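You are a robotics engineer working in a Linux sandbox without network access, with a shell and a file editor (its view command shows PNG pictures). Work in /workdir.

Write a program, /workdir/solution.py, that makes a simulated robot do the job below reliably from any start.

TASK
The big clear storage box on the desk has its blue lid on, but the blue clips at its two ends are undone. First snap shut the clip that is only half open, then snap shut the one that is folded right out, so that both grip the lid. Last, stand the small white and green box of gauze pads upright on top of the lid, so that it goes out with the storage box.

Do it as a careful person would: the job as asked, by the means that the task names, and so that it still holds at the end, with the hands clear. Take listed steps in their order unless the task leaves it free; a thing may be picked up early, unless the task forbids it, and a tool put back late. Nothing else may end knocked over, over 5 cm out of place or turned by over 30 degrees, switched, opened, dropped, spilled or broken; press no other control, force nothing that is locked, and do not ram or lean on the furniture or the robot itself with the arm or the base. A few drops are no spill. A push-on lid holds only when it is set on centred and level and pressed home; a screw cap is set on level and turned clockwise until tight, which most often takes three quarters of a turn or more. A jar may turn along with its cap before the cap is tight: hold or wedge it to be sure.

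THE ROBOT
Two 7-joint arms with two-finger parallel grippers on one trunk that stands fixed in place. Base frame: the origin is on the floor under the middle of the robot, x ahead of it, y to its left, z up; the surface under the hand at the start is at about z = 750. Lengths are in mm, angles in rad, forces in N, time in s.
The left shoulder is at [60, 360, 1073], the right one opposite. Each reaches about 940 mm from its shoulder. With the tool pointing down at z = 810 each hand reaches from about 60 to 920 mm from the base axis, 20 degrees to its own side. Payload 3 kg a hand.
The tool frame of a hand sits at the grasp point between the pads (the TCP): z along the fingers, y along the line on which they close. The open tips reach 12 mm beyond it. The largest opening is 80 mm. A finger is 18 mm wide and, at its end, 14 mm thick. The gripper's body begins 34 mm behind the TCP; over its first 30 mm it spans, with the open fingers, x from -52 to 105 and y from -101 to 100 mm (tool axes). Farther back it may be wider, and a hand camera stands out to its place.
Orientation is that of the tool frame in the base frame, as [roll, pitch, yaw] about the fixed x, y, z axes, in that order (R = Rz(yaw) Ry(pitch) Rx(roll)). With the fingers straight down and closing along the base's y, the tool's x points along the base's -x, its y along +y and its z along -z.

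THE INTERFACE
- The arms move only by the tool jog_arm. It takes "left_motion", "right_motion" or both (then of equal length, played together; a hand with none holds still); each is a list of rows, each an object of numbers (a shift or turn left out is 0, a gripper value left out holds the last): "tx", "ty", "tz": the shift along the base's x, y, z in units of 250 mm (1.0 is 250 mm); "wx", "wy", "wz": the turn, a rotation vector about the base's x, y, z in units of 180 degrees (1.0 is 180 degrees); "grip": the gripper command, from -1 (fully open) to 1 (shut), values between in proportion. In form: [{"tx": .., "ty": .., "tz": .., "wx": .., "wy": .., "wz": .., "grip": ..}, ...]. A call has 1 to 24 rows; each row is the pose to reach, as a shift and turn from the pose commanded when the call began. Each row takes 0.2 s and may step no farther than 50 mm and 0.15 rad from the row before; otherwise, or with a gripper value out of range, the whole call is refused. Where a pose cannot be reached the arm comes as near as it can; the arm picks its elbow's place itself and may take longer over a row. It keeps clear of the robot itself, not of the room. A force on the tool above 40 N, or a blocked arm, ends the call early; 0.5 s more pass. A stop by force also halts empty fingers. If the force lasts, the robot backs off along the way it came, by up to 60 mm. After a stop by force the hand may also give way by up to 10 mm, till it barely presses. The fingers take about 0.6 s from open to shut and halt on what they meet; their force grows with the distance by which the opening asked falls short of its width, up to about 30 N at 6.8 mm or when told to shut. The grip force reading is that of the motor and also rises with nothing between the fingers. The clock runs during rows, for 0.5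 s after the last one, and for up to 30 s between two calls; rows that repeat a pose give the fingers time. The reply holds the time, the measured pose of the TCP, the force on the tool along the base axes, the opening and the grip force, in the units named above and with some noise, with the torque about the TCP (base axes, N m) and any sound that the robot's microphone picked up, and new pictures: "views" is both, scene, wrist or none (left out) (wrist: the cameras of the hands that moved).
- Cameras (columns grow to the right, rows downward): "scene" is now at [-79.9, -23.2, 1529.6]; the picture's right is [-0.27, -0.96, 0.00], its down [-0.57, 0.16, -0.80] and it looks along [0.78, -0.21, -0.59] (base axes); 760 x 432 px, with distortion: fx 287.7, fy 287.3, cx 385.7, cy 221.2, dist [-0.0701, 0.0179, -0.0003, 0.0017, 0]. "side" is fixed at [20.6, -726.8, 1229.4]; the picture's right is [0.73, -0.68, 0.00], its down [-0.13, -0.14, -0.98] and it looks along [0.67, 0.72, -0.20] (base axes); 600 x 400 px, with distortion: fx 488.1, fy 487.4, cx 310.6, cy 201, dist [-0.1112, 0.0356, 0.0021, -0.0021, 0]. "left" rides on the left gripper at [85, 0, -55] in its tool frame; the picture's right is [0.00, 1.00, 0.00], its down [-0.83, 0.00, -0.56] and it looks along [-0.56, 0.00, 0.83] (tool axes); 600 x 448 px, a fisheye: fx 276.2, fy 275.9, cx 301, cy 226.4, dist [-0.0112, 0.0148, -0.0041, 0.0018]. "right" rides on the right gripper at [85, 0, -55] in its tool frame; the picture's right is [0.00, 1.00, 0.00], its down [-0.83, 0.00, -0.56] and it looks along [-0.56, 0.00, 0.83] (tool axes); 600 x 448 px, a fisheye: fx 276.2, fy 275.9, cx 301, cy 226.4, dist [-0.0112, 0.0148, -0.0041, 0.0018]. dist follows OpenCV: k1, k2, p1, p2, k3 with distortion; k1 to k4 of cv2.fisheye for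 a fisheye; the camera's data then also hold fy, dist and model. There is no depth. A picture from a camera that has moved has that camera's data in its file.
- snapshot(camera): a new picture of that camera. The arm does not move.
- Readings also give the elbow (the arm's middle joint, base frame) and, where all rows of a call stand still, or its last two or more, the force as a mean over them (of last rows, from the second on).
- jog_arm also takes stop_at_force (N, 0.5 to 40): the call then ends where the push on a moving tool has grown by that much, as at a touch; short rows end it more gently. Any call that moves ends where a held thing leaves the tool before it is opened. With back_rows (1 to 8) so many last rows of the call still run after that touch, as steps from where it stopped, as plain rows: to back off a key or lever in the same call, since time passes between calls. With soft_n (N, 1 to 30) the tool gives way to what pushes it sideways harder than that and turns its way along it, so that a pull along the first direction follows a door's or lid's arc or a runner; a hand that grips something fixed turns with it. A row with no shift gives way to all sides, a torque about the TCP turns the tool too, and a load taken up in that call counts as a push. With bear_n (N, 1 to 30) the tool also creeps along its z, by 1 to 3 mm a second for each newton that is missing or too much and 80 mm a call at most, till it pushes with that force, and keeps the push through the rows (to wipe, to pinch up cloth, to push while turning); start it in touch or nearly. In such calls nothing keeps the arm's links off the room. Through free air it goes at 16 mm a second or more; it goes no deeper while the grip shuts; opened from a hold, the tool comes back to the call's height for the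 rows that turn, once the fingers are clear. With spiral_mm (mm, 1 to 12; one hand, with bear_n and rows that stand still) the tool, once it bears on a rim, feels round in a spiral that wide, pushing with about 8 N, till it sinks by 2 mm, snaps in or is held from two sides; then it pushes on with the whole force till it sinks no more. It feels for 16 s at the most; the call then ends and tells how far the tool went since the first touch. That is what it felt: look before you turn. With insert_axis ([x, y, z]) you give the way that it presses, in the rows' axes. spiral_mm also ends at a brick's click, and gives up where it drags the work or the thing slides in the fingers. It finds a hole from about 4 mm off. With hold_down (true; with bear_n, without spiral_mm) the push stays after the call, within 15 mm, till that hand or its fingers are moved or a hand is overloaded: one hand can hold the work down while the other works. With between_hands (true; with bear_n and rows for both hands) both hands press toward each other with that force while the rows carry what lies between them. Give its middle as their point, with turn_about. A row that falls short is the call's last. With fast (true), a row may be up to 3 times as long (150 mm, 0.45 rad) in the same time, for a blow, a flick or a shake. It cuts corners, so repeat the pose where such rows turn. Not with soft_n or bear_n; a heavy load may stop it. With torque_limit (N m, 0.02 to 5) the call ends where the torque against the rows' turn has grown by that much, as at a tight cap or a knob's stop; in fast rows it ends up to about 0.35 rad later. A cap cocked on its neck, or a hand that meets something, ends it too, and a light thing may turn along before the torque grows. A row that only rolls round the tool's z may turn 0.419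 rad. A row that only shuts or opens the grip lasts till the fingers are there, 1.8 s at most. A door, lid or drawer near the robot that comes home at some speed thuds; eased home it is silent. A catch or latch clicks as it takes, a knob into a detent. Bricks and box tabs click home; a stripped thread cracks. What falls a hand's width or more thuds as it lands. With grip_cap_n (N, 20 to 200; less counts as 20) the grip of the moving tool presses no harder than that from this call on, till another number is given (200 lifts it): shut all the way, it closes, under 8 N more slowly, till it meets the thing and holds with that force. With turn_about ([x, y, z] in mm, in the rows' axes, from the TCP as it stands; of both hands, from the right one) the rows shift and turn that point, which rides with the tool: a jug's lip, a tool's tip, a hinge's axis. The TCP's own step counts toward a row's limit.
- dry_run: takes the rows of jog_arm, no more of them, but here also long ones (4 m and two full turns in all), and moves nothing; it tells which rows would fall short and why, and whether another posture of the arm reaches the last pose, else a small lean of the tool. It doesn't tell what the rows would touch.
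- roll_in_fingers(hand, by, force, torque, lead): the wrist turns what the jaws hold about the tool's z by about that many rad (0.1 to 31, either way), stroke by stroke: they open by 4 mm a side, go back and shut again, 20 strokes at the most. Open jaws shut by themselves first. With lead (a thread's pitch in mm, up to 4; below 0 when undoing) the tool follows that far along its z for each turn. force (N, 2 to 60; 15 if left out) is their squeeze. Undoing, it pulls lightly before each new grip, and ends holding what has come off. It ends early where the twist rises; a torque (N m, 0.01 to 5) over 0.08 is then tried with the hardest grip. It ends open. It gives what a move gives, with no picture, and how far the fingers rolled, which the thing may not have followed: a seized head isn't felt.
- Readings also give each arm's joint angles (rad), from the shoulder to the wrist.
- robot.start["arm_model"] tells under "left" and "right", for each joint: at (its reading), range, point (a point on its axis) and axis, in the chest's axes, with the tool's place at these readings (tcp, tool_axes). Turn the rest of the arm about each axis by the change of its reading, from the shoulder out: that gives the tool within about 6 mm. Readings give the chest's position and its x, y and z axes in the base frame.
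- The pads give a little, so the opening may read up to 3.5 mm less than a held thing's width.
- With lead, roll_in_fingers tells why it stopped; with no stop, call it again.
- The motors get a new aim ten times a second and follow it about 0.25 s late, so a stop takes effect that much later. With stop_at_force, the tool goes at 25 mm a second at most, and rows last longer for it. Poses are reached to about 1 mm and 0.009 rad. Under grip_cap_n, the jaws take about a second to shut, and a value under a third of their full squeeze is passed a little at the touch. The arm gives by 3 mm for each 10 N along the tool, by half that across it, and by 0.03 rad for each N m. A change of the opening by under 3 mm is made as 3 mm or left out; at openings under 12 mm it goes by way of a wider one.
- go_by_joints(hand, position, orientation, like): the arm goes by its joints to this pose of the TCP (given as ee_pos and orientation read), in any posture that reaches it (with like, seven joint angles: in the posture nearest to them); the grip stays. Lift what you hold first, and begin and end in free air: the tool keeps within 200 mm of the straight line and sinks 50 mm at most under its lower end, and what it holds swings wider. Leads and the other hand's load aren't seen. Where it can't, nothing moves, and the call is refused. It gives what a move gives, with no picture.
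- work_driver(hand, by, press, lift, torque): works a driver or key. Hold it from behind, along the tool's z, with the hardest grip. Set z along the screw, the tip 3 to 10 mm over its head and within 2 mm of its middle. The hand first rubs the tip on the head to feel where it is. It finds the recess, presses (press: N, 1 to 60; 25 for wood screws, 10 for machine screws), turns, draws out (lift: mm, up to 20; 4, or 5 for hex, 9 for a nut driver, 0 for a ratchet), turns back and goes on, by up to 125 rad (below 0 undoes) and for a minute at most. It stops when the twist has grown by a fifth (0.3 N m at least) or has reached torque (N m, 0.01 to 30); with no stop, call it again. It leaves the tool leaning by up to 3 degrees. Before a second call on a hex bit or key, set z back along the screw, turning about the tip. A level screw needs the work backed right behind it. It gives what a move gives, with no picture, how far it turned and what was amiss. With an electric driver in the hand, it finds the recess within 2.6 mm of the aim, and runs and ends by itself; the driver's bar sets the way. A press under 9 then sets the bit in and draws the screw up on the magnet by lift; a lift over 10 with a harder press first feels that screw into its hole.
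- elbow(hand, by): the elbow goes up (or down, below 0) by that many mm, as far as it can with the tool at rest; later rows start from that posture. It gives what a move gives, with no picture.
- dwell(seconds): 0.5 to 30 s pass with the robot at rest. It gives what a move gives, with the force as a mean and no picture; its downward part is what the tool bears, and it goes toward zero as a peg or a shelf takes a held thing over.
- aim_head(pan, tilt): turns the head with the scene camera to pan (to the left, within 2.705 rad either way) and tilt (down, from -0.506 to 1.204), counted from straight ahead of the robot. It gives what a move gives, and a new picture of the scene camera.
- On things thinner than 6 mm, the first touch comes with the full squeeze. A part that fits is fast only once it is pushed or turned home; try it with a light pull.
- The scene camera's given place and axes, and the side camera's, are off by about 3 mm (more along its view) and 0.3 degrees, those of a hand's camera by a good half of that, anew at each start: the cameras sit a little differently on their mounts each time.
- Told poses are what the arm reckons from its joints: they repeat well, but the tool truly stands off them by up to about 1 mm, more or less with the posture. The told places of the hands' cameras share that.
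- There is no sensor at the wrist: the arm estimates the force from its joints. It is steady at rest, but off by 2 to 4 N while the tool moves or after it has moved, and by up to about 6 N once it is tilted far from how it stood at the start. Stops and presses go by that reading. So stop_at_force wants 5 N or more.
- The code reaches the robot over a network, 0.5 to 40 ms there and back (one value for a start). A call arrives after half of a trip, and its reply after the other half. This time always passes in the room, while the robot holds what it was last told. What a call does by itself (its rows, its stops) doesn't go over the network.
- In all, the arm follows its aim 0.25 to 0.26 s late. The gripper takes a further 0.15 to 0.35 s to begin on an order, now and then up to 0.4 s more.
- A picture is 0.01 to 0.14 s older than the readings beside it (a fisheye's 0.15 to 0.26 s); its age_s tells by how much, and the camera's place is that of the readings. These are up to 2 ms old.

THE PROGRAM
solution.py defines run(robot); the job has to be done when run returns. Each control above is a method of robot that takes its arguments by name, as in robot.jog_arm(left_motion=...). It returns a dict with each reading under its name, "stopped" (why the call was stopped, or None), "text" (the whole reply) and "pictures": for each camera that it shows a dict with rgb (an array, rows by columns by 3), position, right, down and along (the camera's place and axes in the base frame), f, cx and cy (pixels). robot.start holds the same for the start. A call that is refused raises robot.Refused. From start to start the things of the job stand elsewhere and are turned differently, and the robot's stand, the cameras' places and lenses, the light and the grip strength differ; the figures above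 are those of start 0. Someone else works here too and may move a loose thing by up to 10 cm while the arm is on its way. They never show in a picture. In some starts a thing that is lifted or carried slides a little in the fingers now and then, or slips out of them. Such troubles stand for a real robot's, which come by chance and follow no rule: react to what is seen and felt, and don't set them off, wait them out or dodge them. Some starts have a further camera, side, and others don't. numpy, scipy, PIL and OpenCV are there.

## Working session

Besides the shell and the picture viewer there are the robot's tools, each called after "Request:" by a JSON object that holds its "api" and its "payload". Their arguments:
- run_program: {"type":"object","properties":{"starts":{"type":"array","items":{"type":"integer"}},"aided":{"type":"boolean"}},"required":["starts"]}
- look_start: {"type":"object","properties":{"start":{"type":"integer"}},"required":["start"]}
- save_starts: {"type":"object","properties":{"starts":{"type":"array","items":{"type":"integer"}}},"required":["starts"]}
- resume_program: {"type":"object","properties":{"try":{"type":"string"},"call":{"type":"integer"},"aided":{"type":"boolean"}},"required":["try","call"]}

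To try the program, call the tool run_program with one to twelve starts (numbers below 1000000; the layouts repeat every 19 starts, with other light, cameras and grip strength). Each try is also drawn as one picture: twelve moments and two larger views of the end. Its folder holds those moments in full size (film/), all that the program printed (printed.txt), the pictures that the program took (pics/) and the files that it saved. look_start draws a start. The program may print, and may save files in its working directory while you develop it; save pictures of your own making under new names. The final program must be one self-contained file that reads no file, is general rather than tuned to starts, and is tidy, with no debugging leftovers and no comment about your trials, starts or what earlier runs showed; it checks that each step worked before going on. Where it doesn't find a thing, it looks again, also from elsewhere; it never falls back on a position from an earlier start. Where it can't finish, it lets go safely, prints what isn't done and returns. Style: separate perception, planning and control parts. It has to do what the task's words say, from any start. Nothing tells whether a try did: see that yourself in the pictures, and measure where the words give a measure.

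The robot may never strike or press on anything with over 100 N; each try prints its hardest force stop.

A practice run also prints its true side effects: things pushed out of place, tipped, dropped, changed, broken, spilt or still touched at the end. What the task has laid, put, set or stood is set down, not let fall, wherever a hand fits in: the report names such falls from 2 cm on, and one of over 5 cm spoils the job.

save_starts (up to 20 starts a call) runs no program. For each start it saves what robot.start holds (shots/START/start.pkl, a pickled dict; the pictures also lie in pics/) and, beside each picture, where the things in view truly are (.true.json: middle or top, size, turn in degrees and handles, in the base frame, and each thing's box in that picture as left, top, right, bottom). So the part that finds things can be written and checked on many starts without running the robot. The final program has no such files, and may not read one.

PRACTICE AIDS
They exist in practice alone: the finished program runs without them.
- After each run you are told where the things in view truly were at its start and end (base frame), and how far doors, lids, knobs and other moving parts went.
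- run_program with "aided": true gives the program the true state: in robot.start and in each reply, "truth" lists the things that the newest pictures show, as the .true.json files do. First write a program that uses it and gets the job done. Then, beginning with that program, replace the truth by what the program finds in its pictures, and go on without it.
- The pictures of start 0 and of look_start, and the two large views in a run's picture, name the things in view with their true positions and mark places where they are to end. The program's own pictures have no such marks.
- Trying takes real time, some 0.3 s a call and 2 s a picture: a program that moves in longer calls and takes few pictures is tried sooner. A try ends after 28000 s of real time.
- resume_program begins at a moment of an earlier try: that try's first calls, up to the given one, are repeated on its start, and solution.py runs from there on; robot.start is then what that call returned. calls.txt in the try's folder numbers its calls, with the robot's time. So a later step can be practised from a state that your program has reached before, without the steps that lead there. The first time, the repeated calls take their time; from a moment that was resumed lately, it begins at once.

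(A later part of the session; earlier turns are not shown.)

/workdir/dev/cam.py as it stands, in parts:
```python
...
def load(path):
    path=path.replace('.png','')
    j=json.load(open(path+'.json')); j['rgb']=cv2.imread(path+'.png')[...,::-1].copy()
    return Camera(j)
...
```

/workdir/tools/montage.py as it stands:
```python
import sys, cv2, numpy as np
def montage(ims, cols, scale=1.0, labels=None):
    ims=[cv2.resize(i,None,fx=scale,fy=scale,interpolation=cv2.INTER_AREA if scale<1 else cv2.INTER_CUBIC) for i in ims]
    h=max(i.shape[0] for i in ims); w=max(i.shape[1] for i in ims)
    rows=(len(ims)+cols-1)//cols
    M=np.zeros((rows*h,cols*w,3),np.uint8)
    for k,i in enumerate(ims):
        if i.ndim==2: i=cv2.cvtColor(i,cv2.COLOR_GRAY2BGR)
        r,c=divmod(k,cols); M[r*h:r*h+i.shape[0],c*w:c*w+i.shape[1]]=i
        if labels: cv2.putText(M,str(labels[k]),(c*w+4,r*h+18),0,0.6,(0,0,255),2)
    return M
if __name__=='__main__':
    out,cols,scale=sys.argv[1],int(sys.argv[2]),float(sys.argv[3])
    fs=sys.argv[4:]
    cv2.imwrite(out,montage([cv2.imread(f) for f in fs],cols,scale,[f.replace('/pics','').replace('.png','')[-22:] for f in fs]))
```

```bash
cd /workdir && cat src/4_control.py dev/hook.py build.sh
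```

```text
# ======================================================================================
# Control
# ======================================================================================

CLIP_ATTEMPTS = 4
CARTON_ATTEMPTS = 10
PRESS_LIMIT = 34.0
CARTON_GRIP = 20.0
SURE_SCORE = 1.0


class Unfinished(Exception):
    """The job cannot be finished; the message says why."""


class Hands:
    """Moves the hands through poses and keeps the robot's latest reply."""

    def __init__(self, robot):
        self.robot = robot
        self.reply = robot.start
        self.aims = {hand: pose_at(np.zeros(3)) for hand in SIDES}
        self.aim_axes = {}
        for hand in SIDES:
            self.resync(hand)

    def position(self, hand):
        return np.array(self.reply[hand + "_ee_pos"], float)

    def force(self, hand):
        return np.array(self.reply[hand + "_ft_force"], float)

    def opening(self, hand):
        return self.reply[hand + "_opening"]

    def heard(self, sound):
        return any(line.startswith("heard") and sound in line for line in self.reply["text"].splitlines())

    def resync(self, hand):
        """Takes the measured pose for the commanded one, as the robot does after a stop."""
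        axes = Rotation.from_euler("xyz", self.reply[hand + "_orientation"]).as_matrix()
        last_yaw = self.aims[hand][3]
        yaw = last_yaw + wrapped(np.arctan2(-axes[0, 1], axes[1, 1]) - last_yaw)
        ahead, _, upward = turn_z(-yaw) @ axes[:, 2]
        self.aims[hand] = pose_at(self.position(hand), yaw, np.arctan2(-ahead, -upward))
        self.aim_axes[hand] = axes

    def steps(self, paths, shift, turn):
        """Cuts paths of equally many poses into common steps of at most that shift and turn."""
        poses = np.array([[self.aims[hand], *path] for hand, path in paths.items()])
        steps = []
        for start, end in zip(np.swapaxes(poses, 0, 1), np.swapaxes(poses, 0, 1)[1:]):
            size = max(np.linalg.norm((end - start)[:, :3], axis=1).max() / shift,
                       np.linalg.norm((end - start)[:, 3:], axis=1).max() / turn)
            steps.extend(np.linspace(start, end, max(int(np.ceil(size)), 1) + 1)[1:])
        return np.array(steps)

    def rows(self, hand, poses, opening=None):
        rows = []
        for pose in poses:
            shift = (pose[:3] - self.aims[hand][:3]) / 250
            turn = Rotation.from_matrix(tool_axes(pose) @ self.aim_axes[hand].T).as_rotvec() / np.pi
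            row = dict(zip(("tx", "ty", "tz", "wx", "wy", "wz"), map(float, (*shift, *turn))))
            rows.append(row if opening is None else {**row, "grip": float(1 - 2 * opening / FULL_OPENING)})
        return rows

    def reaches(self, hand, path):
        for shift, turn in ((150, 0.5), (300, 0.9), (600, 1.5)):
            poses = self.steps({hand: path}, shift, turn)[:, 0]
            if len(poses) <= 24:
                break
        try:
            return "short" not in self.robot.dry_run(**{hand + "_motion": self.rows(hand, poses)})["text"]
        except self.robot.Refused:
            return False

    def move_together(self, paths, opening=None, stride=45.0, **limits):
        """Runs a path for each hand named. False if the robot stopped or fell short."""
        steps = self.steps(paths, stride, 0.12)
        for batch in np.array_split(steps, np.ceil(len(steps) / 24)):
            motions = {hand + "_motion": self.rows(hand, batch[:, index], opening) for index, hand in enumerate(paths)}
            self.reply = self.robot.jog_arm(**motions, **limits)
            if self.reply["stopped"] or "out of reach" in self.reply["text"]:
                for hand in paths:
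                    self.resync(hand)
                return False
            for hand, pose in zip(paths, batch[-1]):
                self.aims[hand], self.aim_axes[hand] = pose, tool_axes(pose)
        return True

    def move(self, hand, *path, **options):
        return self.move_together({hand: path}, **options)

    def travel(self, goals, opening=None):
        """Takes hands to their goals by a way above everything on the desk."""
        paths = {}
        for hand, goal in goals.items():
            start = self.aims[hand]
            safe = max(LID_TOP_Z + 2 * CARTON_HALF[2] + 40, min(start[2], goal[2]))
            paths[hand] = [at_height(start, max(start[2], safe)), at_height(goal, max(goal[2], safe)), goal]
        return self.move_together(paths, opening)

    def set_opening(self, hand, opening, **limits):
        return self.move(hand, *[self.aims[hand]] * 2, opening=opening, **limits)

    def look(self, *cameras):
        return [View(self.robot.snapshot(camera=camera)["pictures"][camera]) for camera in cameras]

    def look_with_head(self, pan, tilt):
        self.reply = self.robot.aim_head(pan=pan, tilt=tilt)
        return View(self.reply["pictures"]["scene"])


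class Job:
    """The steps of the job, each checked before the next."""

    def __init__(self, robot):
        self.hands = Hands(robot)
        self.lid = None
        self.to_do = ["shut the half-open clip", "shut the fully open clip", "stand the gauze box on the lid"]

    def carry_out(self):
        self.locate_lid()
        for end in self.clips_in_order():
            self.shut_clip(end)
            self.to_do.pop(0)
        self.stand_carton()
        self.to_do.pop(0)

    # ------------------------------------------------------------------------ the lid

    def locate_lid(self):
        """Finds the lid from the head, and from new places of the head and hands if need be."""
        for pan, x in ((0.0, None), (0.0, 480.0), (0.5, 620.0), (-0.5, 380.0)):
            views = [self.hands.look_with_head(pan, 0.75)]
            if x:
                self.hands.travel({hand: shifted(survey_pose(hand, x, 300.0), 100 * UP) for hand in SIDES})
                views += self.hands.look(*SIDES)
            lid = find_lid(views, self.lid)
            if lid:
                self.lid = lid
                return
        raise Unfinished("the storage box's lid was not found")

    def inspect_clips(self, *ends):
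        """Looks down on those ends of the lid, renews its place and gives the clips' angles."""
        for _ in range(4):
            before = self.lid
            goals = {hand_for_end(before, end): clip_look_pose(before, end, 300.0, 50.0) for end in ends}
            self.hands.travel(goals, opening=0.0)
            views = self.hands.look(*goals)
            lid = find_lid(views, before)
            if lid is None:
                self.locate_lid()
                continue
            self.lid = lid
            if np.linalg.norm(lid.centre - before.centre) < 25:
                return [clip_angle(view, lid, end) for view, end in zip(views, ends)]
        raise Unfinished("the lid's ends could not be made out")

    # ------------------------------------------------------------------------ the clips

    def clips_in_order(self):
        """The two ends, that with the less open clip first."""
        ends = (1, -1)
        return [end for _, end in sorted(zip(self.inspect_clips(*ends), ends))]

    def shut_clip(self, end):
        for attempt in range(CLIP_ATTEMPTS):
            hand = hand_for_end(self.lid, end)
            clicked = self.reach_flap(hand, end) and self.push_flap(hand, end, inward_share=0.3 + 0.15 * attempt)
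            angle, = self.inspect_clips(end)
            if clicked and angle < np.radians(15):
                return
        raise Unfinished("a clip did not click shut")

    def reach_flap(self, hand, end):
        """Brings the fingers down outside the flap, after a close look that the box is still there."""
        for _ in range(4):
            before = self.lid
            if not self.hands.move(hand, shifted(flap_pose(before, end, CLIP_FULLY_OPEN, gap=12.0), 100 * UP)):
                return False
            lid = find_lid(self.hands.look(hand), before)
            if lid is None:
                return False
            self.lid = lid
            if np.linalg.norm(lid.clip_point(end, 0, 0, 0) - before.clip_point(end, 0, 0, 0)) < 6:
                start = flap_pose(lid, end, CLIP_FULLY_OPEN, gap=12.0)
                return (self.hands.move(hand, shifted(start, 35 * UP))
                        and self.hands.move(hand, start, stop_at_force=10))
        return False

    def push_flap(self, hand, end, inward_share):
        """Swings the flap in, then presses it down harder and harder. True once it has clicked."""
        hands = self.hands
        hands.move(hand, *flap_sweep(self.lid, end), stop_at_force=18)
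        inward = -self.lid.outward(end)
        for step in range(16):
            if hands.heard("click") or np.linalg.norm(hands.force(hand)) > PRESS_LIMIT:
                break
            share = 1.0 if step < 2 else inward_share
            if not hands.move(hand, shifted(hands.aims[hand], 1.5 * (share * inward - UP))):
                break
        return hands.heard("click")

    # ------------------------------------------------------------------------ the carton

    def stand_carton(self):
        carton, set_down = None, False
        for _ in range(CARTON_ATTEMPTS):
            carton, views = self.locate_carton(carton)
            if set_down and carton.stands_on_lid:
                return
            hand, transfer = self.choose_transfer(carton, views)
            transfer = self.take(hand, transfer)
            set_down = transfer is not None and self.set_on_lid(hand, transfer)
            if set_down:
                carton = replace(carton, x=self.lid.x, y=self.lid.y, rest="foot", support=LID_TOP_Z)
        raise Unfinished("the gauze box would not stay in the fingers or on the lid")

    def hand_for_carton(self, carton):
        """The hand that is nearer to the carton; the other is sent out of its way."""
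        hand, other = sorted(SIDES, key=lambda name: np.linalg.norm(self.hands.aims[name][:3] - carton.centre))
        if np.linalg.norm(self.hands.aims[other] - survey_pose(other)) > 1:
            self.hands.travel({other: survey_pose(other)})
        return hand

    def locate_carton(self, expected):
        """The carton, seen from close by, and the views of it. Starts where it was last known."""
        for guess in itertools.chain([expected] if expected else [], self.survey()):
            for _ in range(2):
                views = self.look_closely(guess)
                place = guess.centre[:2]
                found = find_cartons(views, self.lid, place - 190, place + 190)
                if not found or found[0][1] < 0.7 * SURE_SCORE:
                    break
                guess, score = found[0]
                if score > SURE_SCORE and np.linalg.norm(guess.centre[:2] - place) < 60:
                    return guess, views
        raise Unfinished("the gauze box was not found")

    def survey(self):
        """Yields likely cartons, looking over the desk from new places for as long as asked."""
        for places in SURVEY_PLACES:
            views = []
            for x, y in places:
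                self.hands.travel({hand: survey_pose(hand, x, y) for hand in SIDES}, opening=FULL_OPENING)
                views += self.hands.look(*SIDES)
            self.lid = find_lid(views, self.lid) or self.lid
            tried = []
            for carton, _ in find_cartons(views, self.lid, *WORKSPACE):
                if len(tried) < 2 and all(np.linalg.norm(carton.centre - other) > 80 for other in tried):
                    tried.append(carton.centre)
                    yield carton

    def look_closely(self, carton):
        hand = self.hand_for_carton(carton)
        views = []
        for pose in carton_look_poses(carton, self.lid):
            self.hands.travel({hand: pose}, opening=FULL_OPENING)
            views += self.hands.look(hand)
        return views

    def choose_transfer(self, carton, views):
        hand = self.hand_for_carton(carton)
        for transfer in plan_transfers(carton, self.lid, views, hand)[:150]:
            path = [*transfer.approach(), transfer.grasp, *transfer.carry(self.lid), transfer.release(self.lid)]
            if self.hands.reaches(hand, path):
                return hand, transfer
        raise Unfinished("the hand cannot get at the gauze box")

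    def take(self, hand, transfer):
        """Grips the carton. Gives the transfer as it was gripped, or None with the fingers clear."""
        hands = self.hands
        over, near = transfer.approach()
        if not (hands.travel({hand: over}, opening=transfer.opening) and hands.move(hand, near)):
            return None
        carton, score = fit_carton(hands.look(hand), transfer.carton)
        if score < 0.5 * SURE_SCORE or np.linalg.norm(carton.centre - transfer.carton.centre) > 10:
            return None
        transfer = transfer.follow(carton)
        if hands.move(hand, backed_off(transfer.grasp), transfer.grasp, stop_at_force=7):
            hands.set_opening(hand, 0.0, grip_cap_n=CARTON_GRIP)
            if self.holds(hand, transfer):
                return transfer
        self.let_go(hand, transfer)
        return None

    def holds(self, hand, transfer):
        return abs(self.hands.opening(hand) - transfer.width) < 4.5

    def set_on_lid(self, hand, transfer):
        """Carries the carton over and sets it down. If that fails, the hand ends up empty too."""
        lifted, over_lid = transfer.carry(self.lid)
        if self.hands.move(hand, lifted, over_lid, stride=25.0) and self.holds(hand, transfer):
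            set_down = self.lower(hand, transfer.release(self.lid)) and self.holds(hand, transfer)
        else:
            set_down = False
            if self.holds(hand, transfer) and "left the tool" not in (self.hands.reply["stopped"] or ""):
                self.hands.move(hand, lifted, stride=25.0)
                self.lower(hand, transfer.grasp)
        self.let_go(hand, transfer)
        return set_down

    def lower(self, hand, resting):
        """Goes down toward the pose at which the carton should rest, till the touch is felt."""
        hands = self.hands
        for _ in range(5):
            before = hands.position(hand)[2]
            if hands.move(hand, shifted(resting, -12 * UP), stop_at_force=5):
                return False
            height = hands.position(hand)[2]
            if height < resting[2] + 2 or before - height < 2.5:
                return True
        return False

    def let_go(self, hand, transfer):
        self.hands.set_opening(hand, transfer.opening)
        self.hands.move(hand, backed_off(self.hands.aims[hand]), stride=20.0)

    def withdraw(self):
        self.hands.travel({hand: survey_pose(hand) for hand in SIDES})


def run(robot):
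    job = Job(robot)
    try:
        job.carry_out()
        print("Done: both clips are shut and the gauze box stands on the lid.")
    except (Unfinished, robot.Refused) as trouble:
        print(f"Stopped, as {trouble}. Not done: {'; '.join(job.to_do)}.")
    job.withdraw()


# ---- dev hook: logs only
import pickle as _pk
_run=run; _T={}; _LOG=[]; _REC=[]
def _log(*a): _LOG.append(' '.join(str(x) for x in a))
def _r(x): return np.round(np.asarray(x,float),1).tolist()
class _Spy:
    def __init__(s,robot): s._r=robot; s.start=robot.start; s.Refused=robot.Refused; s.n=0; s._see(robot.start)
    def _see(s,r):
        for t in r.get('truth') or []:
            n=t['name']
            if n in _T and n in('storage box lid','box of gauze pads') and np.linalg.norm(np.subtract(t['centre'],_T[n]['centre']))>8: _log('   truth change',n,t['centre'],t['yaw'],t['tilt'])
            _T[n]=t
    def __getattr__(s,name):
        f=getattr(s._r,name)
        def g(**kw):
            r=f(**kw); s.n+=1; s._see(r)
            for c,p in (r.get('pictures') or {}).items():
                q={k:v for k,v in p.items() if k!='rgb'}; q['png']=cv2.imencode('.png',np.asarray(p['rgb']))[1]
                _REC.append(dict(n=s.n,cam=c,pic=q,truth={k:_T.get(k) for k in('storage box lid','box of gauze pads','rear box clip','front box clip')},stage=_STAGE[-1]))
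            if name=='jog_arm':
                extra=[l[:70] for l in r['text'].split('\n') if l.startswith('heard') or 'out of reach' in l]
                if r['stopped'] or extra or _STAGE[-1] in('push_flap',):
                    h='left' if 'left_motion' in kw else 'right'
                    _log('   call',s.n,'t',r['t'],h,r[h+'_ee_pos'],r[h+'_ft_force'],r[h+'_opening'],(r['stopped'] or '')[:62],extra)
            return r
        return g
_STAGE=['']
def _true_lid():
    a,b=np.array(_T['rear box clip']['pivot']),np.array(_T['front box clip']['pivot']); d=a-b; c=_T['storage box lid']['centre']
    return Lid(c[0],c[1],np.arctan2(-d[0],d[1]))
def _cs(c):
    s='%s %.0f (%.0f %.0f %.0f)'%(c.rest,c.support,c.x,c.y,np.degrees(c.yaw))
    if 'box of gauze pads' in _T:
        g=_T['box of gauze pads']; s+=' err %s %.0f'%(_r((c.centre-g['centre'])@turn_z(c.yaw)),np.degrees(wrapped(c.yaw-np.radians(g['yaw']),np.pi)))
    return s
def _ls(l):
    if 'front box clip' not in _T: return _r([l.x,l.y,np.degrees(l.yaw)])
    L=_true_lid(); return 'lid err',_r([*L.from_base(l.centre)[:2],np.degrees(l.yaw-L.yaw)]),'clips',_T['rear box clip']['now'],_T['front box clip']['now']
def _wrap(name,show):
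    f=getattr(Job,name)
    def g(self,*a,**k):
        _STAGE.append(name)
        try: out=f(self,*a,**k)
        finally: _STAGE.pop()
        _log(name,'call',self.hands.robot.n,show(self,a,out)); return out
    setattr(Job,name,g)
_wrap('locate_lid',lambda j,a,o:_ls(j.lid))
_wrap('inspect_clips',lambda j,a,o:(a,_r(np.degrees(o)),_ls(j.lid)))
_wrap('reach_flap',lambda j,a,o:(o,_ls(j.lid)))
_wrap('push_flap',lambda j,a,o:o)
_wrap('look_closely',lambda j,a,o:_cs(a[0]))
_wrap('locate_carton',lambda j,a,o:(_cs(o[0]),_ls(j.lid)))
_wrap('choose_transfer',lambda j,a,o:(o[0],o[1].width,_r((o[1].grasp[:3]-o[1].carton.centre)@turn_z(o[1].grasp[3])),_r(np.degrees([*o[1].grasp[3:],o[1].final_yaw,o[1].final_lean]))))
_wrap('take',lambda j,a,o:(o and _cs(o.carton),j.hands.opening(a[0])))
_wrap('lower',lambda j,a,o:(o,'dz %.1f'%(j.hands.position(a[0])[2]-a[1][2])))
_wrap('set_on_lid',lambda j,a,o:o)
_fc=find_cartons
def find_cartons(*a):
    F=_fc(*a); out=[]
    for c,q in F:
        if all(np.hypot(c.x-d.x,c.y-d.y)>15 or c.rest!=d.rest or (abs(wrapped(c.yaw-d.yaw))>2 and c.rest in('face','side')) for d,_ in out): out.append((c,q))
    _log('   cartons',['%s %.0f %.0f %.0f: %.2f'%(c.rest,c.x,c.y,np.degrees(c.yaw),q) for c,q in out[:3]]); return F
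def run(robot):
    try: _run(_Spy(robot))
    finally:
        open('log.txt','w').write('\n'.join(_LOG)+'\n'); _pk.dump(_REC,open('rec.pkl','wb'))
#!/bin/bash
# ./build.sh [extra dev files]: joins the parts into solution.py
cd /workdir; cat src/[1-4]_*.py "$@" > solution.py; python3 -c "import solution" 
```

```bash
cd /workdir && ./build.sh dev/hook.py && ls runs | tail -5
```

```text
005_start3
005_start6
005_start7
006_start1
008_start1
```

Request:
{"api": "run_program", "payload": {"starts": [1,15], "aided": true}}

```text
start 1: the program ran to its end; ended at 86 s after 60 calls; force stops 0; side effects: none; picture: runs/009_start1/film.png
truly, at the start (base frame, mm): rear box clip middle [630.0, 197.0, 927.0], turned to 42.0 degrees (shut 0.0, open 80.0); front box clip middle [630.0, -408.0, 913.0], turned to 80.0 degrees (shut 0.0, open 80.0); box of gauze pads middle [592.0, 453.0, 802.0], turned 6.0 degrees; storage box lid middle [630.0, -100.0, 940.0], turned -180.0 degrees
truly, at the end (base frame, mm): rear box clip middle [630.0, 177.0, 930.0], turned to -0.0 degrees (shut 0.0, open 80.0); front box clip middle [630.0, -377.0, 930.0], turned to -0.0 degrees (shut 0.0, open 80.0); box of gauze pads middle [632.0, -103.0, 1008.0], turned 6.0 degrees; storage box lid middle [630.0, -100.0, 940.0], turned 180.0 degrees; sharps bin flap middle [872.0, -564.0, 898.0], turned to 150.0 degrees (shut 0.0, open 150.0)
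truly, parts that move: rear box clip turns from 0 (shut) to 80 (open) degrees: 42 at the start, -0 to 42 on the way, -0 at the end; front box clip turns from 0 (shut) to 80 (open) degrees: 80 at the start, -0 to 80 on the way, -0 at the end; sharps bin flap turns from 0 (shut) to 150 (open) degrees: 150 at the start, 150 to 150 on the way, 150 at the end; kitchen scale tare button slides from 0 (shut) to 2 (open) mm: -0 at the start, -0 to -0 on the way, -0 at the end; sticky roll turns from 0 (shut) to 360 (open) degrees: -0 at the start, -0 to -0 on the way, -0 at the end
Done: both clips are shut and the gauze box stands on the lid.

start 15: the program ran to its end; ended at 215 s after 111 calls; force stops 0; side effects: none; picture: runs/009_start15/film.png
truly, at the start (base frame, mm): rear box clip middle [672.0, 281.0, 927.0], turned to 42.0 degrees (shut 0.0, open 80.0); front box clip middle [630.0, -322.0, 913.0], turned to 80.0 degrees (shut 0.0, open 80.0); box of gauze pads middle [513.0, 319.0, 802.0], turned 165.0 degrees; storage box lid middle [651.0, -15.0, 940.0], turned 176.0 degrees; folded hand towel middle [658.0, 85.0, 782.0], turned 176.0 degrees
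truly, at the end (base frame, mm): rear box clip middle [670.0, 262.0, 930.0], turned to -0.0 degrees (shut 0.0, open 80.0); front box clip middle [632.0, -291.0, 930.0], turned to -0.0 degrees (shut 0.0, open 80.0); box of gauze pads middle [651.0, -16.0, 1008.0], turned 129.0 degrees; storage box lid middle [651.0, -15.0, 940.0], turned 176.0 degrees; sharps bin flap middle [872.0, -514.0, 898.0], turned to 150.0 degrees (shut 0.0, open 150.0)
truly, parts that move: rear box clip turns from 0 (shut) to 80 (open) degrees: 42 at the start, -0 to 42 on the way, -0 at the end; front box clip turns from 0 (shut) to 80 (open) degrees: 80 at the start, -0 to 80 on the way, -0 at the end; sharps bin flap turns from 0 (shut) to 150 (open) degrees: 150 at the start, 150 to 150 on the way, 150 at the end
Done: both clips are shut and the gauze box stands on the lid.
```

```bash
cd /workdir && cat runs/009_start1/log.txt; echo; cat runs/009_start15/log.txt
```

```text
locate_lid call 1 ('lid err', [3.6, 1.0, 0.1], 'clips', 42.0, 80.0)
inspect_clips call 4 ((1, -1), [41.0, 76.0], ('lid err', [1.6, -2.2, 0.8], 'clips', 42.0, 80.0))
reach_flap call 10 (True, ('lid err', [6.7, 1.7, -0.4], 'clips', 42.0, 80.0))
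   call 11 t 13.6 left [638.0, 159.6, 959.0] [0.3, -0.6, -0.2] 0.0  []
   call 12 t 14.3 left [638.4, 158.2, 957.5] [0.6, -0.3, 0.5] 0.0  []
   call 13 t 15.1 left [638.5, 157.3, 956.8] [-0.1, 1.5, 3.3] 0.0  []
   call 14 t 15.8 left [638.6, 156.8, 956.3] [-0.6, 2.4, 4.3] 0.0  []
   call 15 t 16.6 left [638.5, 156.6, 956.1] [-1.5, 2.7, 6.5] 0.0  []
   call 16 t 17.3 left [638.5, 156.4, 955.9] [-2.3, 3.5, 8.9] 0.0  []
   call 17 t 18.1 left [638.5, 156.1, 955.6] [-3.4, 3.5, 12.2] 0.0  []
   call 18 t 18.8 left [638.5, 155.8, 955.1] [-4.1, 3.9, 14.1] 0.0  []
   call 19 t 19.6 left [638.6, 153.7, 953.1] [-2.1, 1.2, 11.9] 0.0  ['heard: click']
push_flap call 19 True
inspect_clips call 21 ((1,), [-4.0], ('lid err', [-0.2, 1.9, 1.1], 'clips', -0.0, 80.0))
reach_flap call 25 (True, ('lid err', [4.0, -3.9, 0.1], 'clips', -0.0, 80.0))
   call 26 t 30.5 right [634.2, -362.4, 959.2] [-0.3, -0.8, -1.1] 0.0  []
   call 27 t 31.2 right [634.2, -360.3, 958.0] [0.6, -0.3, -0.9] 0.0  []
   call 28 t 32.0 right [634.1, -359.7, 956.4] [0.7, -1.5, 1.1] 0.0  []
   call 29 t 32.8 right [634.3, -359.3, 956.1] [0.0, -2.0, 2.0] 0.0  []
   call 30 t 33.5 right [634.3, -359.0, 955.7] [-0.6, -2.4, 3.5] 0.0  []
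   call 31 t 34.2 right [634.2, -357.1, 953.2] [-0.9, -0.2, 2.1] 0.0  ['heard: click']
push_flap call 31 True
inspect_clips call 33 ((-1,), [-3.0], ('lid err', [2.6, -3.4, -0.0], 'clips', -0.0, -0.0))
   cartons ['foot 592 453 7: 1.54', 'face 928 558 344: 0.77', 'side 813 70 -8: 0.67']
look_closely call 44 foot 750 (592 453 7) err [0.2, -0.3, 0.5] 1
   cartons ['foot 594 453 6: 1.52', 'head 593 453 6: 0.62', 'face 609 432 276: 0.50']
locate_carton call 44 ('foot 750 (594 453 6) err [1.5, -0.5, 0.5] 0', ('lid err', [1.5, -3.5, -0.0], 'clips', -0.0, -0.0))
choose_transfer call 45 ('left', np.float64(26.0), [0.0, 0.0, 28.5], [6.1, 0.0, 6.1, 0.0])
take call 50 ('foot 750 (592 455 7) err [-0.4, 0.7, -0.5] -0', 25.5)
   truth change box of gauze pads [604.0, 285.0, 1037.0] 7.0 0
   truth change box of gauze pads [632.0, -103.0, 1037.0] 6.0 0
   truth change box of gauze pads [632.0, -103.0, 1008.0] 6.0 0
   call 53 t 74.8 left [631.4, -103.5, 1036.3] [0.4, -1.0, -0.2] 25.5 stopped in row 1 (left hand): the force on the tool changed by []
lower call 53 (True, 'dz 0.3')
set_on_lid call 55 True
   call 56 t 79.5 left [636.9, -122.6, 1143.0] [0.9, -1.0, -0.3] 80.1  ['left hand out of reach, approached as far as the arm can: row 2 (row 2']
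look_closely call 59 foot 955 (632 -104 6) err [-0.5, -0.4, -0.5] 0
   cartons ['foot 630 -102 7: 1.46', 'foot 795 -100 26: 0.62', 'side 647 -103 185: 0.59']
locate_carton call 59 ('foot 955 (630 -102 7) err [-1.8, 0.8, -0.5] 1', ('lid err', [1.5, -3.5, -0.0], 'clips', -0.0, -0.0))

locate_lid call 1 ('lid err', [-3.8, -3.0, -0.1], 'clips', 42.0, 80.0)
inspect_clips call 4 ((1, -1), [35.0, 77.0], ('lid err', [-2.6, -0.2, 0.3], 'clips', 42.0, 80.0))
reach_flap call 10 (True, ('lid err', [0.4, 0.4, -0.7], 'clips', 42.0, 80.0))
   call 11 t 13.2 left [672.8, 242.6, 958.5] [-0.2, 0.6, 0.2] 0.0  []
   call 12 t 14.0 left [672.8, 240.6, 957.5] [0.9, 1.2, -1.6] 0.0  []
   call 13 t 14.7 left [672.7, 240.0, 956.9] [0.7, 1.7, 1.4] 0.0  []
   call 14 t 15.4 left [672.8, 239.4, 956.2] [-0.6, 2.6, 3.0] 0.0  []
   call 15 t 16.1 left [672.8, 239.0, 955.8] [-2.1, 3.0, 4.5] 0.0  []
   call 16 t 16.8 left [672.7, 238.5, 955.7] [-2.4, 4.1, 6.7] 0.0  []
   call 17 t 17.5 left [672.5, 236.6, 953.3] [0.0, 0.6, 7.9] 0.0  ['heard: click']
push_flap call 17 True
inspect_clips call 19 ((1,), [-3.0], ('lid err', [-2.8, 1.9, 0.5], 'clips', -0.0, 80.0))
reach_flap call 25 (True, ('lid err', [6.6, 0.1, 0.5], 'clips', -0.0, 80.0))
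   call 26 t 28.6 right [642.1, -273.2, 959.1] [-2.3, -0.3, 0.8] 0.0  []
   call 27 t 29.3 right [642.3, -271.9, 957.7] [-2.2, -0.7, 0.5] 0.0  []
   call 28 t 30.0 right [642.4, -270.4, 956.5] [-2.6, -1.6, 1.9] 0.0  []
   call 29 t 30.7 right [642.3, -269.7, 955.7] [-3.0, -2.3, 3.7] 0.0  []
   call 30 t 31.4 right [642.2, -269.4, 955.5] [-3.9, -2.5, 6.1] 0.0  []
   call 31 t 32.1 right [642.2, -267.7, 953.2] [-3.0, -0.1, 3.3] 0.0  ['heard: click']
push_flap call 31 True
inspect_clips call 33 ((-1,), [-2.0], ('lid err', [-1.0, -1.1, -0.6], 'clips', -0.0, -0.0))
   cartons ['foot 511 317 164: 1.54', 'side 853 719 1: 0.71', 'head 510 319 166: 0.68']
look_closely call 44 foot 750 (511 317 164) err [1.5, 2.1, 0.5] -1
   cartons ['foot 510 318 165: 1.47', 'head 393 337 86: 0.65', 'face 362 234 269: 0.64']
locate_carton call 44 ('foot 750 (510 318 165) err [2.3, 1.3, 0.5] 0', ('lid err', [-1.8, 0.2, 0.1], 'clips', -0.0, -0.0))
choose_transfer call 45 ('left', np.float64(26.0), [20.0, -0.0, 34.6], [-195.0, 45.0, 128.4, 45.0])
   call 47 t 58.8 left [429.7, 339.6, 1054.1] [-0.6, -0.5, 1.5] 60.0  ['left hand out of reach, approached as far as the arm can: row 17 (row ']
take call 47 (None, 60.0)
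look_closely call 52 foot 750 (510 318 165) err [2.3, 1.3, 0.5] 0
   cartons ['foot 511 318 165: 1.47', 'face 362 234 268: 0.66', 'head 392 337 86: 0.62']
locate_carton call 52 ('foot 750 (511 318 165) err [1.9, 1.3, 0.5] 0', ('lid err', [-1.8, 0.2, 0.1], 'clips', -0.0, -0.0))
choose_transfer call 53 ('left', np.float64(26.0), [20.0, -0.0, 34.6], [-195.0, 45.0, 128.4, 45.0])
   call 55 t 78.2 left [429.9, 340.2, 1064.1] [-0.1, -0.8, 1.1] 60.0  ['left hand out of reach, approached as far as the arm can: row 17 (row ']
take call 55 (None, 60.0)
look_closely call 60 foot 750 (511 318 165) err [1.9, 1.3, 0.5] 0
   cartons ['foot 511 318 165: 1.50', 'face 362 223 273: 0.69', 'head 393 336 87: 0.62']
locate_carton call 60 ('foot 750 (511 318 165) err [1.6, 1.3, 0.5] 0', ('lid err', [-1.8, 0.2, 0.1], 'clips', -0.0, -0.0))
choose_transfer call 61 ('left', np.float64(26.0), [20.0, -0.0, 34.6], [-195.0, 45.0, 128.4, 45.0])
   call 63 t 97.6 left [430.2, 339.3, 1057.2] [-2.9, 1.0, 3.2] 60.0  ['left hand out of reach, approached as far as the arm can: row 17 (row ']
take call 63 (None, 60.0)
look_closely call 68 foot 750 (511 318 165) err [1.6, 1.3, 0.5] 0
   cartons ['foot 511 319 165: 1.47', 'face 363 233 268: 0.65', 'head 393 336 87: 0.61']
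locate_carton call 68 ('foot 750 (511 319 165) err [1.8, 0.9, 0.5] 0', ('lid err', [-1.8, 0.2, 0.1], 'clips', -0.0, -0.0))
choose_transfer call 69 ('left', np.float64(26.0), [20.0, -0.0, 34.6], [-195.0, 45.0, 128.4, 45.0])
   call 71 t 116.8 left [430.3, 340.3, 1064.3] [-2.2, 0.2, 0.9] 60.0  ['left hand out of reach, approached as far as the arm can: row 17 (row ']
take call 71 (None, 60.0)
look_closely call 76 foot 750 (511 319 165) err [1.8, 0.9, 0.5] 0
   cartons ['foot 511 318 165: 1.49', 'head 393 337 86: 0.66', 'face 363 233 267: 0.64']
locate_carton call 76 ('foot 750 (511 318 165) err [1.4, 1.4, 0.5] 0', ('lid err', [-1.8, 0.2, 0.1], 'clips', -0.0, -0.0))
choose_transfer call 77 ('left', np.float64(26.0), [20.0, -0.0, 34.6], [-195.0, 45.0, 128.4, 45.0])
   call 79 t 136.2 left [430.2, 340.1, 1057.7] [-0.3, 1.7, 0.3] 60.0  ['left hand out of reach, approached as far as the arm can: row 17 (row ']
take call 79 (None, 60.0)
look_closely call 84 foot 750 (511 318 165) err [1.4, 1.4, 0.5] 0
   cartons ['foot 512 318 165: 1.43', 'face 362 223 273: 0.67', 'head 394 336 85: 0.66']
locate_carton call 84 ('foot 750 (512 318 165) err [0.6, 1.3, 0.5] 0', ('lid err', [-1.8, 0.2, 0.1], 'clips', -0.0, -0.0))
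choose_transfer call 85 ('left', np.float64(26.0), [20.0, -0.0, 34.6], [-195.0, 45.0, 128.4, 45.0])
   call 88 t 156.7 left [431.2, 338.9, 1047.6] [-1.8, 0.2, 1.6] 60.0  ['left hand out of reach, approached as far as the arm can: row 1 (row 1']
take call 88 (None, 60.0)
look_closely call 93 foot 750 (512 318 165) err [0.6, 1.3, 0.5] 0
   cartons ['foot 511 318 166: 1.49', 'face 363 227 269: 0.66', 'head 511 318 166: 0.60']
locate_carton call 93 ('foot 750 (511 318 166) err [2.0, 1.4, 0.5] 1', ('lid err', [-1.8, 0.2, 0.1], 'clips', -0.0, -0.0))
choose_transfer call 94 ('left', np.float64(26.0), [20.0, 0.0, 34.5], [-194.4, 37.5, 128.4, 37.5])
take call 100 ('foot 750 (511 320 166) err [2.4, -0.1, -0.5] -0', 25.2)
   truth change box of gauze pads [534.0, 279.0, 1038.0] -133.0 0
   truth change box of gauze pads [555.0, 133.0, 1038.0] -2.0 0
   truth change box of gauze pads [650.0, -17.0, 1038.0] 129.0 0
   truth change box of gauze pads [651.0, -16.0, 1008.0] 129.0 0
   call 104 t 201.4 left [636.4, 1.6, 1042.0] [-1.7, 0.5, 1.5] 25.2 stopped in row 1 (left hand): the force on the tool changed by []
lower call 104 (True, 'dz -0.0')
set_on_lid call 106 True
   call 107 t 208.0 left [651.0, -63.2, 1188.6] [-1.5, -0.4, 0.0] 79.9  ['left hand out of reach, approached as far as the arm can: row 14 (row ']
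look_closely call 110 foot 955 (649 -15 166) err [2.1, -0.8, -0.5] 37
   cartons ['foot 650 -17 128: 1.39', 'head 650 -17 128: 0.76', 'foot 814 -172 84: 0.59']
locate_carton call 110 ('foot 955 (650 -17 128) err [0.1, 1.4, -0.5] -1', ('lid err', [-1.8, 0.2, 0.1], 'clips', -0.0, -0.0))
```

View /workdir/runs/009_start15/film.png

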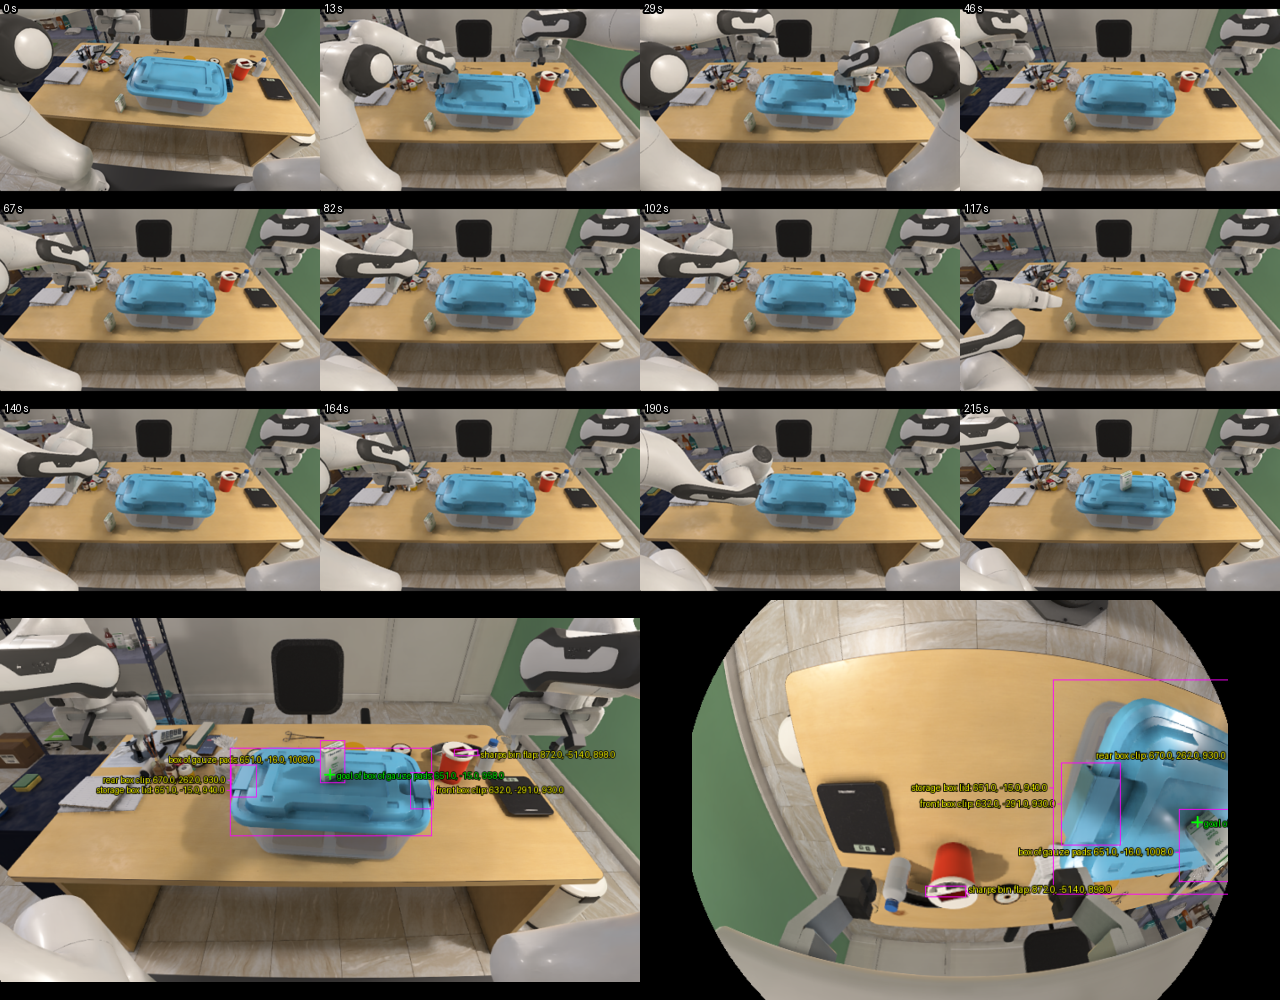

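```bash
cd /workdir && ls runs/009_start15 runs/009_start15/film && sed -n 44,56p runs/009_start15/calls.txt | cut -c1-400
```

```text
runs/009_start15:
calls.txt
film
film.png
log.txt
pics
printed.txt
rec.pkl
solution.py

runs/009_start15/film:
00_0s.png
01_13s.png
02_29s.png
03_46s.png
04_67s.png
05_82s.png
06_102s.png
07_117s.png
08_140s.png
09_164s.png
10_190s.png
11_215s.png
44 49.4 s snapshot
45 51.0 s dry_run
46 54.9 s jog_arm
47 58.8 s jog_arm
48 62.8 s jog_arm
49 66.7 s jog_arm
50 66.7 s snapshot
51 68.9 s jog_arm
52 68.9 s snapshot
53 70.4 s dry_run
54 74.3 s jog_arm
55 78.2 s jog_arm
56 82.1 s jog_arm
```

```bash
cd /workdir && cat dev/base.py tools/util.py
```

```text
import numpy as np, cv2, pickle
from scipy.spatial.transform import Rotation as Rot

def rz(a): return Rot.from_rotvec([0,0,a]).as_matrix()
def rot(axis,a): return Rot.from_rotvec(np.asarray(axis,float)*a).as_matrix()
DOWN=np.diag([-1.,1.,-1.])

class Dev:
    def __init__(s,robot):
        s.robot=robot; s.last=robot.start; s.cmd={}; s.grip={'left':-1,'right':-1}
        for h in ('left','right'): s.sync(h)
    def pose(s,h):
        return np.array(s.last[h+'_ee_pos'],float), Rot.from_euler('xyz',s.last[h+'_orientation']).as_matrix()
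    def sync(s,h): s.cmd[h]=s.pose(h)
    def show(s,tag,hs=('left','right')):
        r=s.last
        print(tag,'t',r.get('t'),'stopped',r['stopped'],[l for l in r['text'].split('\n') if 'sound' in l.lower() or 'heard' in l.lower()])
        for h in hs:
            print('   ',h,r[h+'_ee_pos'],'cmd',np.round(s.cmd[h][0],1),'F',r[h+'_ft_force'],'open',r[h+'_opening'],r[h+'_grasp_force'])
    def path(s,paths,step=45,turn=0.13,grip=None,**kw):
        """paths: hand -> list of (p,R) way points, same count"""
        hs=list(paths); seq={h:[] for h in hs}; prev={h:s.cmd[h] for h in hs}
        for k in range(len(paths[hs[0]])):
            n=1
            for h in hs:
                p,R=paths[h][k]; p0,R0=prev[h]
                n=max(n,int(np.ceil(max(np.linalg.norm(p-p0)/step,Rot.from_matrix(R@R0.T).magnitude()/turn))))
            for h in hs:
                p,R=paths[h][k]; p0,R0=prev[h]; w=Rot.from_matrix(R@R0.T).as_rotvec()
                for i in range(1,n+1): seq[h].append((p0+(p-p0)*i/n,Rot.from_rotvec(w*i/n).as_matrix()@R0))
                prev[h]=(np.asarray(p,float),R)
        N=len(seq[hs[0]])
        for a in range(0,N,24):
            args={}
            for h in hs:
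                p0,R0=s.cmd[h]; rows=[]
                for p,R in seq[h][a:a+24]:
                    t=(p-p0)/250; w=Rot.from_matrix(R@R0.T).as_rotvec()/np.pi
                    row=dict(zip(('tx','ty','tz','wx','wy','wz'),map(float,[*t,*w])))
                    if grip is not None: row['grip']=float(grip[h] if isinstance(grip,dict) else grip)
                    rows.append(row)
                args[h+'_motion']=rows
            k2=dict(kw)
            if a+24<N: k2.pop('views',None)
            s.last=s.robot.jog_arm(**args,**k2)
            if s.last['stopped'] or 'bear_n' in kw or 'soft_n' in kw:
                for h in hs: s.sync(h)
                if s.last['stopped']: return s.last
            else:
                for h in hs: s.cmd[h]=seq[h][min(a+24,N)-1]
        return s.last
    def go(s,h,p,R=None,**kw):
        return s.path({h:[(np.array(p,float),s.cmd[h][1] if R is None else R)]},**kw)
def truth(r,name):
    t=r['truth']; t=t['things'] if isinstance(t,dict) else t
    for x in t:
        if x['name']==name: return x
import sys,json,glob,pickle,time,os
import numpy as np, cv2
sys.path[:0]=['/workdir/tools']
from montage import montage
exec(''.join(open(f).read() for f in sorted(glob.glob('/workdir/src/[1-3]_*.py'))))
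def loadv(path):
    path=path.replace('.png',''); j=json.load(open(path+'.json')); j['rgb']=cv2.imread(path+'.png')[...,::-1].copy(); return View(j)
def things(s):
    T={}
    for f in glob.glob(f'/workdir/shots/{s%19}/pics/*.true.json'):
        for t in json.load(open(f))['things']: T[t['name']]=t
    return T
def true_lid(T):
    a,b=np.array(T['rear box clip']['pivot']),np.array(T['front box clip']['pivot']); d=a-b; c=T['storage box lid']['centre']
    return Lid(c[0],c[1],np.arctan2(-d[0],d[1]))
def draw(view,carton=None,lid=None,im=None,col=(0,0,255)):
    im=view.rgb[...,::-1].astype(np.uint8).copy() if im is None else im
    if carton:
        C=carton.corners
        for i in range(8):
            for b in (1,2,4):
                if not i&b:
                    uv=view.project(np.linspace(C[i],C[i|b],6))[0]; cv2.polylines(im,[np.int32(uv*16)],False,(255,0,255) if (i&1 and b!=1) else col,1,cv2.LINE_AA,4)
    if lid:
        uv=view.project(lid.to_base(lid_outline()[0]+UP*RIM_TOP_Z))[0]; cv2.polylines(im,[np.int32(uv*16)],True,col,1,cv2.LINE_AA,4)
    return im
```

```bash
cd /workdir && python3 -c "
import pickle,pprint
s=pickle.load(open('shots/15/start.pkl','rb'))
pprint.pprint(s['arm_model'],width=160)
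print(s['text'])
"
cat > dev/e6.py <<'E'

def run(robot):
    print(robot.start['text'])
E
./build.sh dev/e6.py
```

```text
{'left': {'at': [0.0733, 0.01204, 0.07976, 1.79559, -0.00122, 1.33448, 0.15359],
          'axis': [[0.0, 0.0, -1.0],
                   [0.0733, 0.9973, 0.0],
                   [-0.012, 0.0009, -0.9999],
                   [0.1525, 0.9883, -0.001],
                   [-0.9607, 0.1485, 0.2346],
                   [0.1528, 0.9883, 0.0002],
                   [0.0005, -0.0003, 1.0]],
          'point': [[60.0, 360.0, 0.0],
                    [60.0, 360.0, 0.0],
                    [63.8, 359.7, 316.0],
                    [145.3, 347.1, 315.0],
                    [533.4, 287.3, 305.1],
                    [533.4, 287.3, 305.1],
                    [620.3, 273.8, 198.0]],
          'range': [[-2.86234, 2.86234],
                    [-1.72788, 1.72788],
                    [-2.86234, 2.86234],
                    [0.10472, 3.03687],
                    [-2.86234, 2.86234],
                    [-0.57596, 3.12414],
                    [-3.64774, 2.07694]],
          'slides': [False, False, False, False, False, False, False],
          'tcp': [620.2, 273.9, 98.0],
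          'tool_axes': [[-1.0, -0.0002, 0.0005], [-0.0002, 1.0, 0.0003], [-0.0005, 0.0003, -1.0]]},
 'right': {'at': [0.1316, -0.36216, 0.14713, 1.92265, 0.05184, 1.57813, 0.26826],
           'axis': [[0.0, 0.0, 1.0],
                    [-0.1313, 0.9913, 0.0],
                    [-0.3512, -0.0465, 0.9351],
                    [-0.2658, 0.9626, -0.0519],
                    [0.9638, 0.2665, 0.0067],
                    [-0.2665, 0.9638, -0.0002],
                    [-0.0006, -0.0004, -1.0]],
           'point': [[60.0, -360.0, 0.0],
                     [60.0, -360.0, 0.0],
                     [-51.0, -374.7, 295.5],
                     [23.1, -352.7, 324.4],
                     [391.5, -246.4, 409.4],
                     [391.5, -246.4, 409.4],
                     [476.3, -223.0, 302.3]],
           'range': [[-2.86234, 2.86234],
                     [-1.72788, 1.72788],
                     [-2.86234, 2.86234],
                     [0.10472, 3.03687],
                     [-2.86234, 2.86234],
                     [-0.57596, 3.12414],
                     [-3.64774, 2.07694]],
           'slides': [False, False, False, False, False, False, False],
           'tcp': [476.2, -223.0, 202.3],
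           'tool_axes': [[-1.0, -0.0016, 0.0006], [-0.0016, 1.0, -0.0004], [-0.0006, -0.0004, -1.0]]}}
t: 0.0
left_ee_pos: [620.2, 274.2, 1170.9]
left_orientation: [-3.141, 0.0, 3.142]
left_ft_force: [0.0, 0.0, 0.0]
left_wrist_torque: [0.0, 0.0, 0.0]
left_opening: 79.9
left_grasp_force: 0.0
left_joint angles: [0.073, 0.012, 0.08, 1.796, -0.002, 1.335, 0.154]
left_elbow: [145.0, 347.1, 1388.1]
right_ee_pos: [476.2, -222.8, 1275.3]
right_orientation: [3.142, 0.0, -3.14]
right_ft_force: [0.0, 0.0, 0.0]
right_wrist_torque: [0.0, 0.0, 0.0]
right_opening: 79.9
right_grasp_force: 0.1
right_joint angles: [0.131, -0.361, 0.147, 1.923, 0.052, 1.578, 0.269]
right_elbow: [23.0, -352.8, 1397.0]
chest position: [-0.2, 0.0, 1073.1]
chest axes: [[1.0, 0.0004, 0.0], [-0.0004, 1.0, 0.0], [0.0, 0.0, 1.0]]
head pan, tilt: [0.086, 0.845]
```

Request:
{"api": "resume_program", "payload": {"try": "009_start15", "call": 47}}

```text
start 15: the program ran to its end; ended at 59 s after 0 calls; force stops 0; side effects: none; picture: runs/010_start15/film.png
truly, at the start (base frame, mm): rear box clip middle [672.0, 281.0, 927.0], turned to 42.0 degrees (shut 0.0, open 80.0); front box clip middle [630.0, -322.0, 913.0], turned to 80.0 degrees (shut 0.0, open 80.0); box of gauze pads middle [513.0, 319.0, 802.0], turned 165.0 degrees; storage box lid middle [651.0, -15.0, 940.0], turned 176.0 degrees; folded hand towel middle [658.0, 85.0, 782.0], turned 176.0 degrees
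truly, at the end (base frame, mm): rear box clip middle [670.0, 262.0, 930.0], turned to -0.0 degrees (shut 0.0, open 80.0); front box clip middle [632.0, -291.0, 930.0], turned to -0.0 degrees (shut 0.0, open 80.0); box of gauze pads middle [513.0, 319.0, 802.0], turned 165.0 degrees; storage box lid middle [651.0, -15.0, 940.0], turned 176.0 degrees; sharps bin flap middle [872.0, -514.0, 898.0], turned to 150.0 degrees (shut 0.0, open 150.0); folded hand towel middle [658.0, 85.0, 782.0], turned 176.0 degrees
truly, parts that move: rear box clip turns from 0 (shut) to 80 (open) degrees: 42 at the start, -0 to 42 on the way, -0 at the end; front box clip turns from 0 (shut) to 80 (open) degrees: 80 at the start, -0 to 80 on the way, -0 at the end; sharps bin flap turns from 0 (shut) to 150 (open) degrees: 150 at the start, 150 to 150 on the way, 150 at the end
t: 58.8
left_ee_pos: [429.7, 339.7, 1054.3]
left_orientation: [-3.142, -0.787, -0.262]
left_ft_force: [-0.6, -0.5, 1.5]
left_wrist_torque: [0.1, -0.02, 0.1]
left_opening: 60.0
left_grasp_force: 0.0
left_joint angles: [0.483, -0.894, -0.827, 3.032, -1.211, 0.208, -2.62]
left_elbow: [-99.1, 511.9, 1314.1]
left hand out of reach, approached as far as the arm can: row 17 (row 17: the arm would meet the robot's body; short by 4.0 mm and 0.0 rad)
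right_ee_pos: [519.9, -480.1, 1150.0]
right_orientation: [3.14, -0.003, 3.141]
right_ft_force: [-2.5, -0.2, -0.9]
right_wrist_torque: [0.03, -0.15, 0.05]
right_opening: 79.9
right_grasp_force: 0.1
right_joint angles: [-0.056, -0.267, -0.182, 2.154, -0.049, 1.255, -0.216]
right_elbow: [54.0, -375.0, 1399.1]
left joints allow a turn about the tool's z of: [0.0, -4.712]
chest position: [-0.3, 0.3, 1073.1]
chest axes: [[1.0, 0.0, 0.0001], [0.0, 1.0, -0.0003], [-0.0001, 0.0003, 1.0]]
head pan, tilt: [0.0, 0.75]
```

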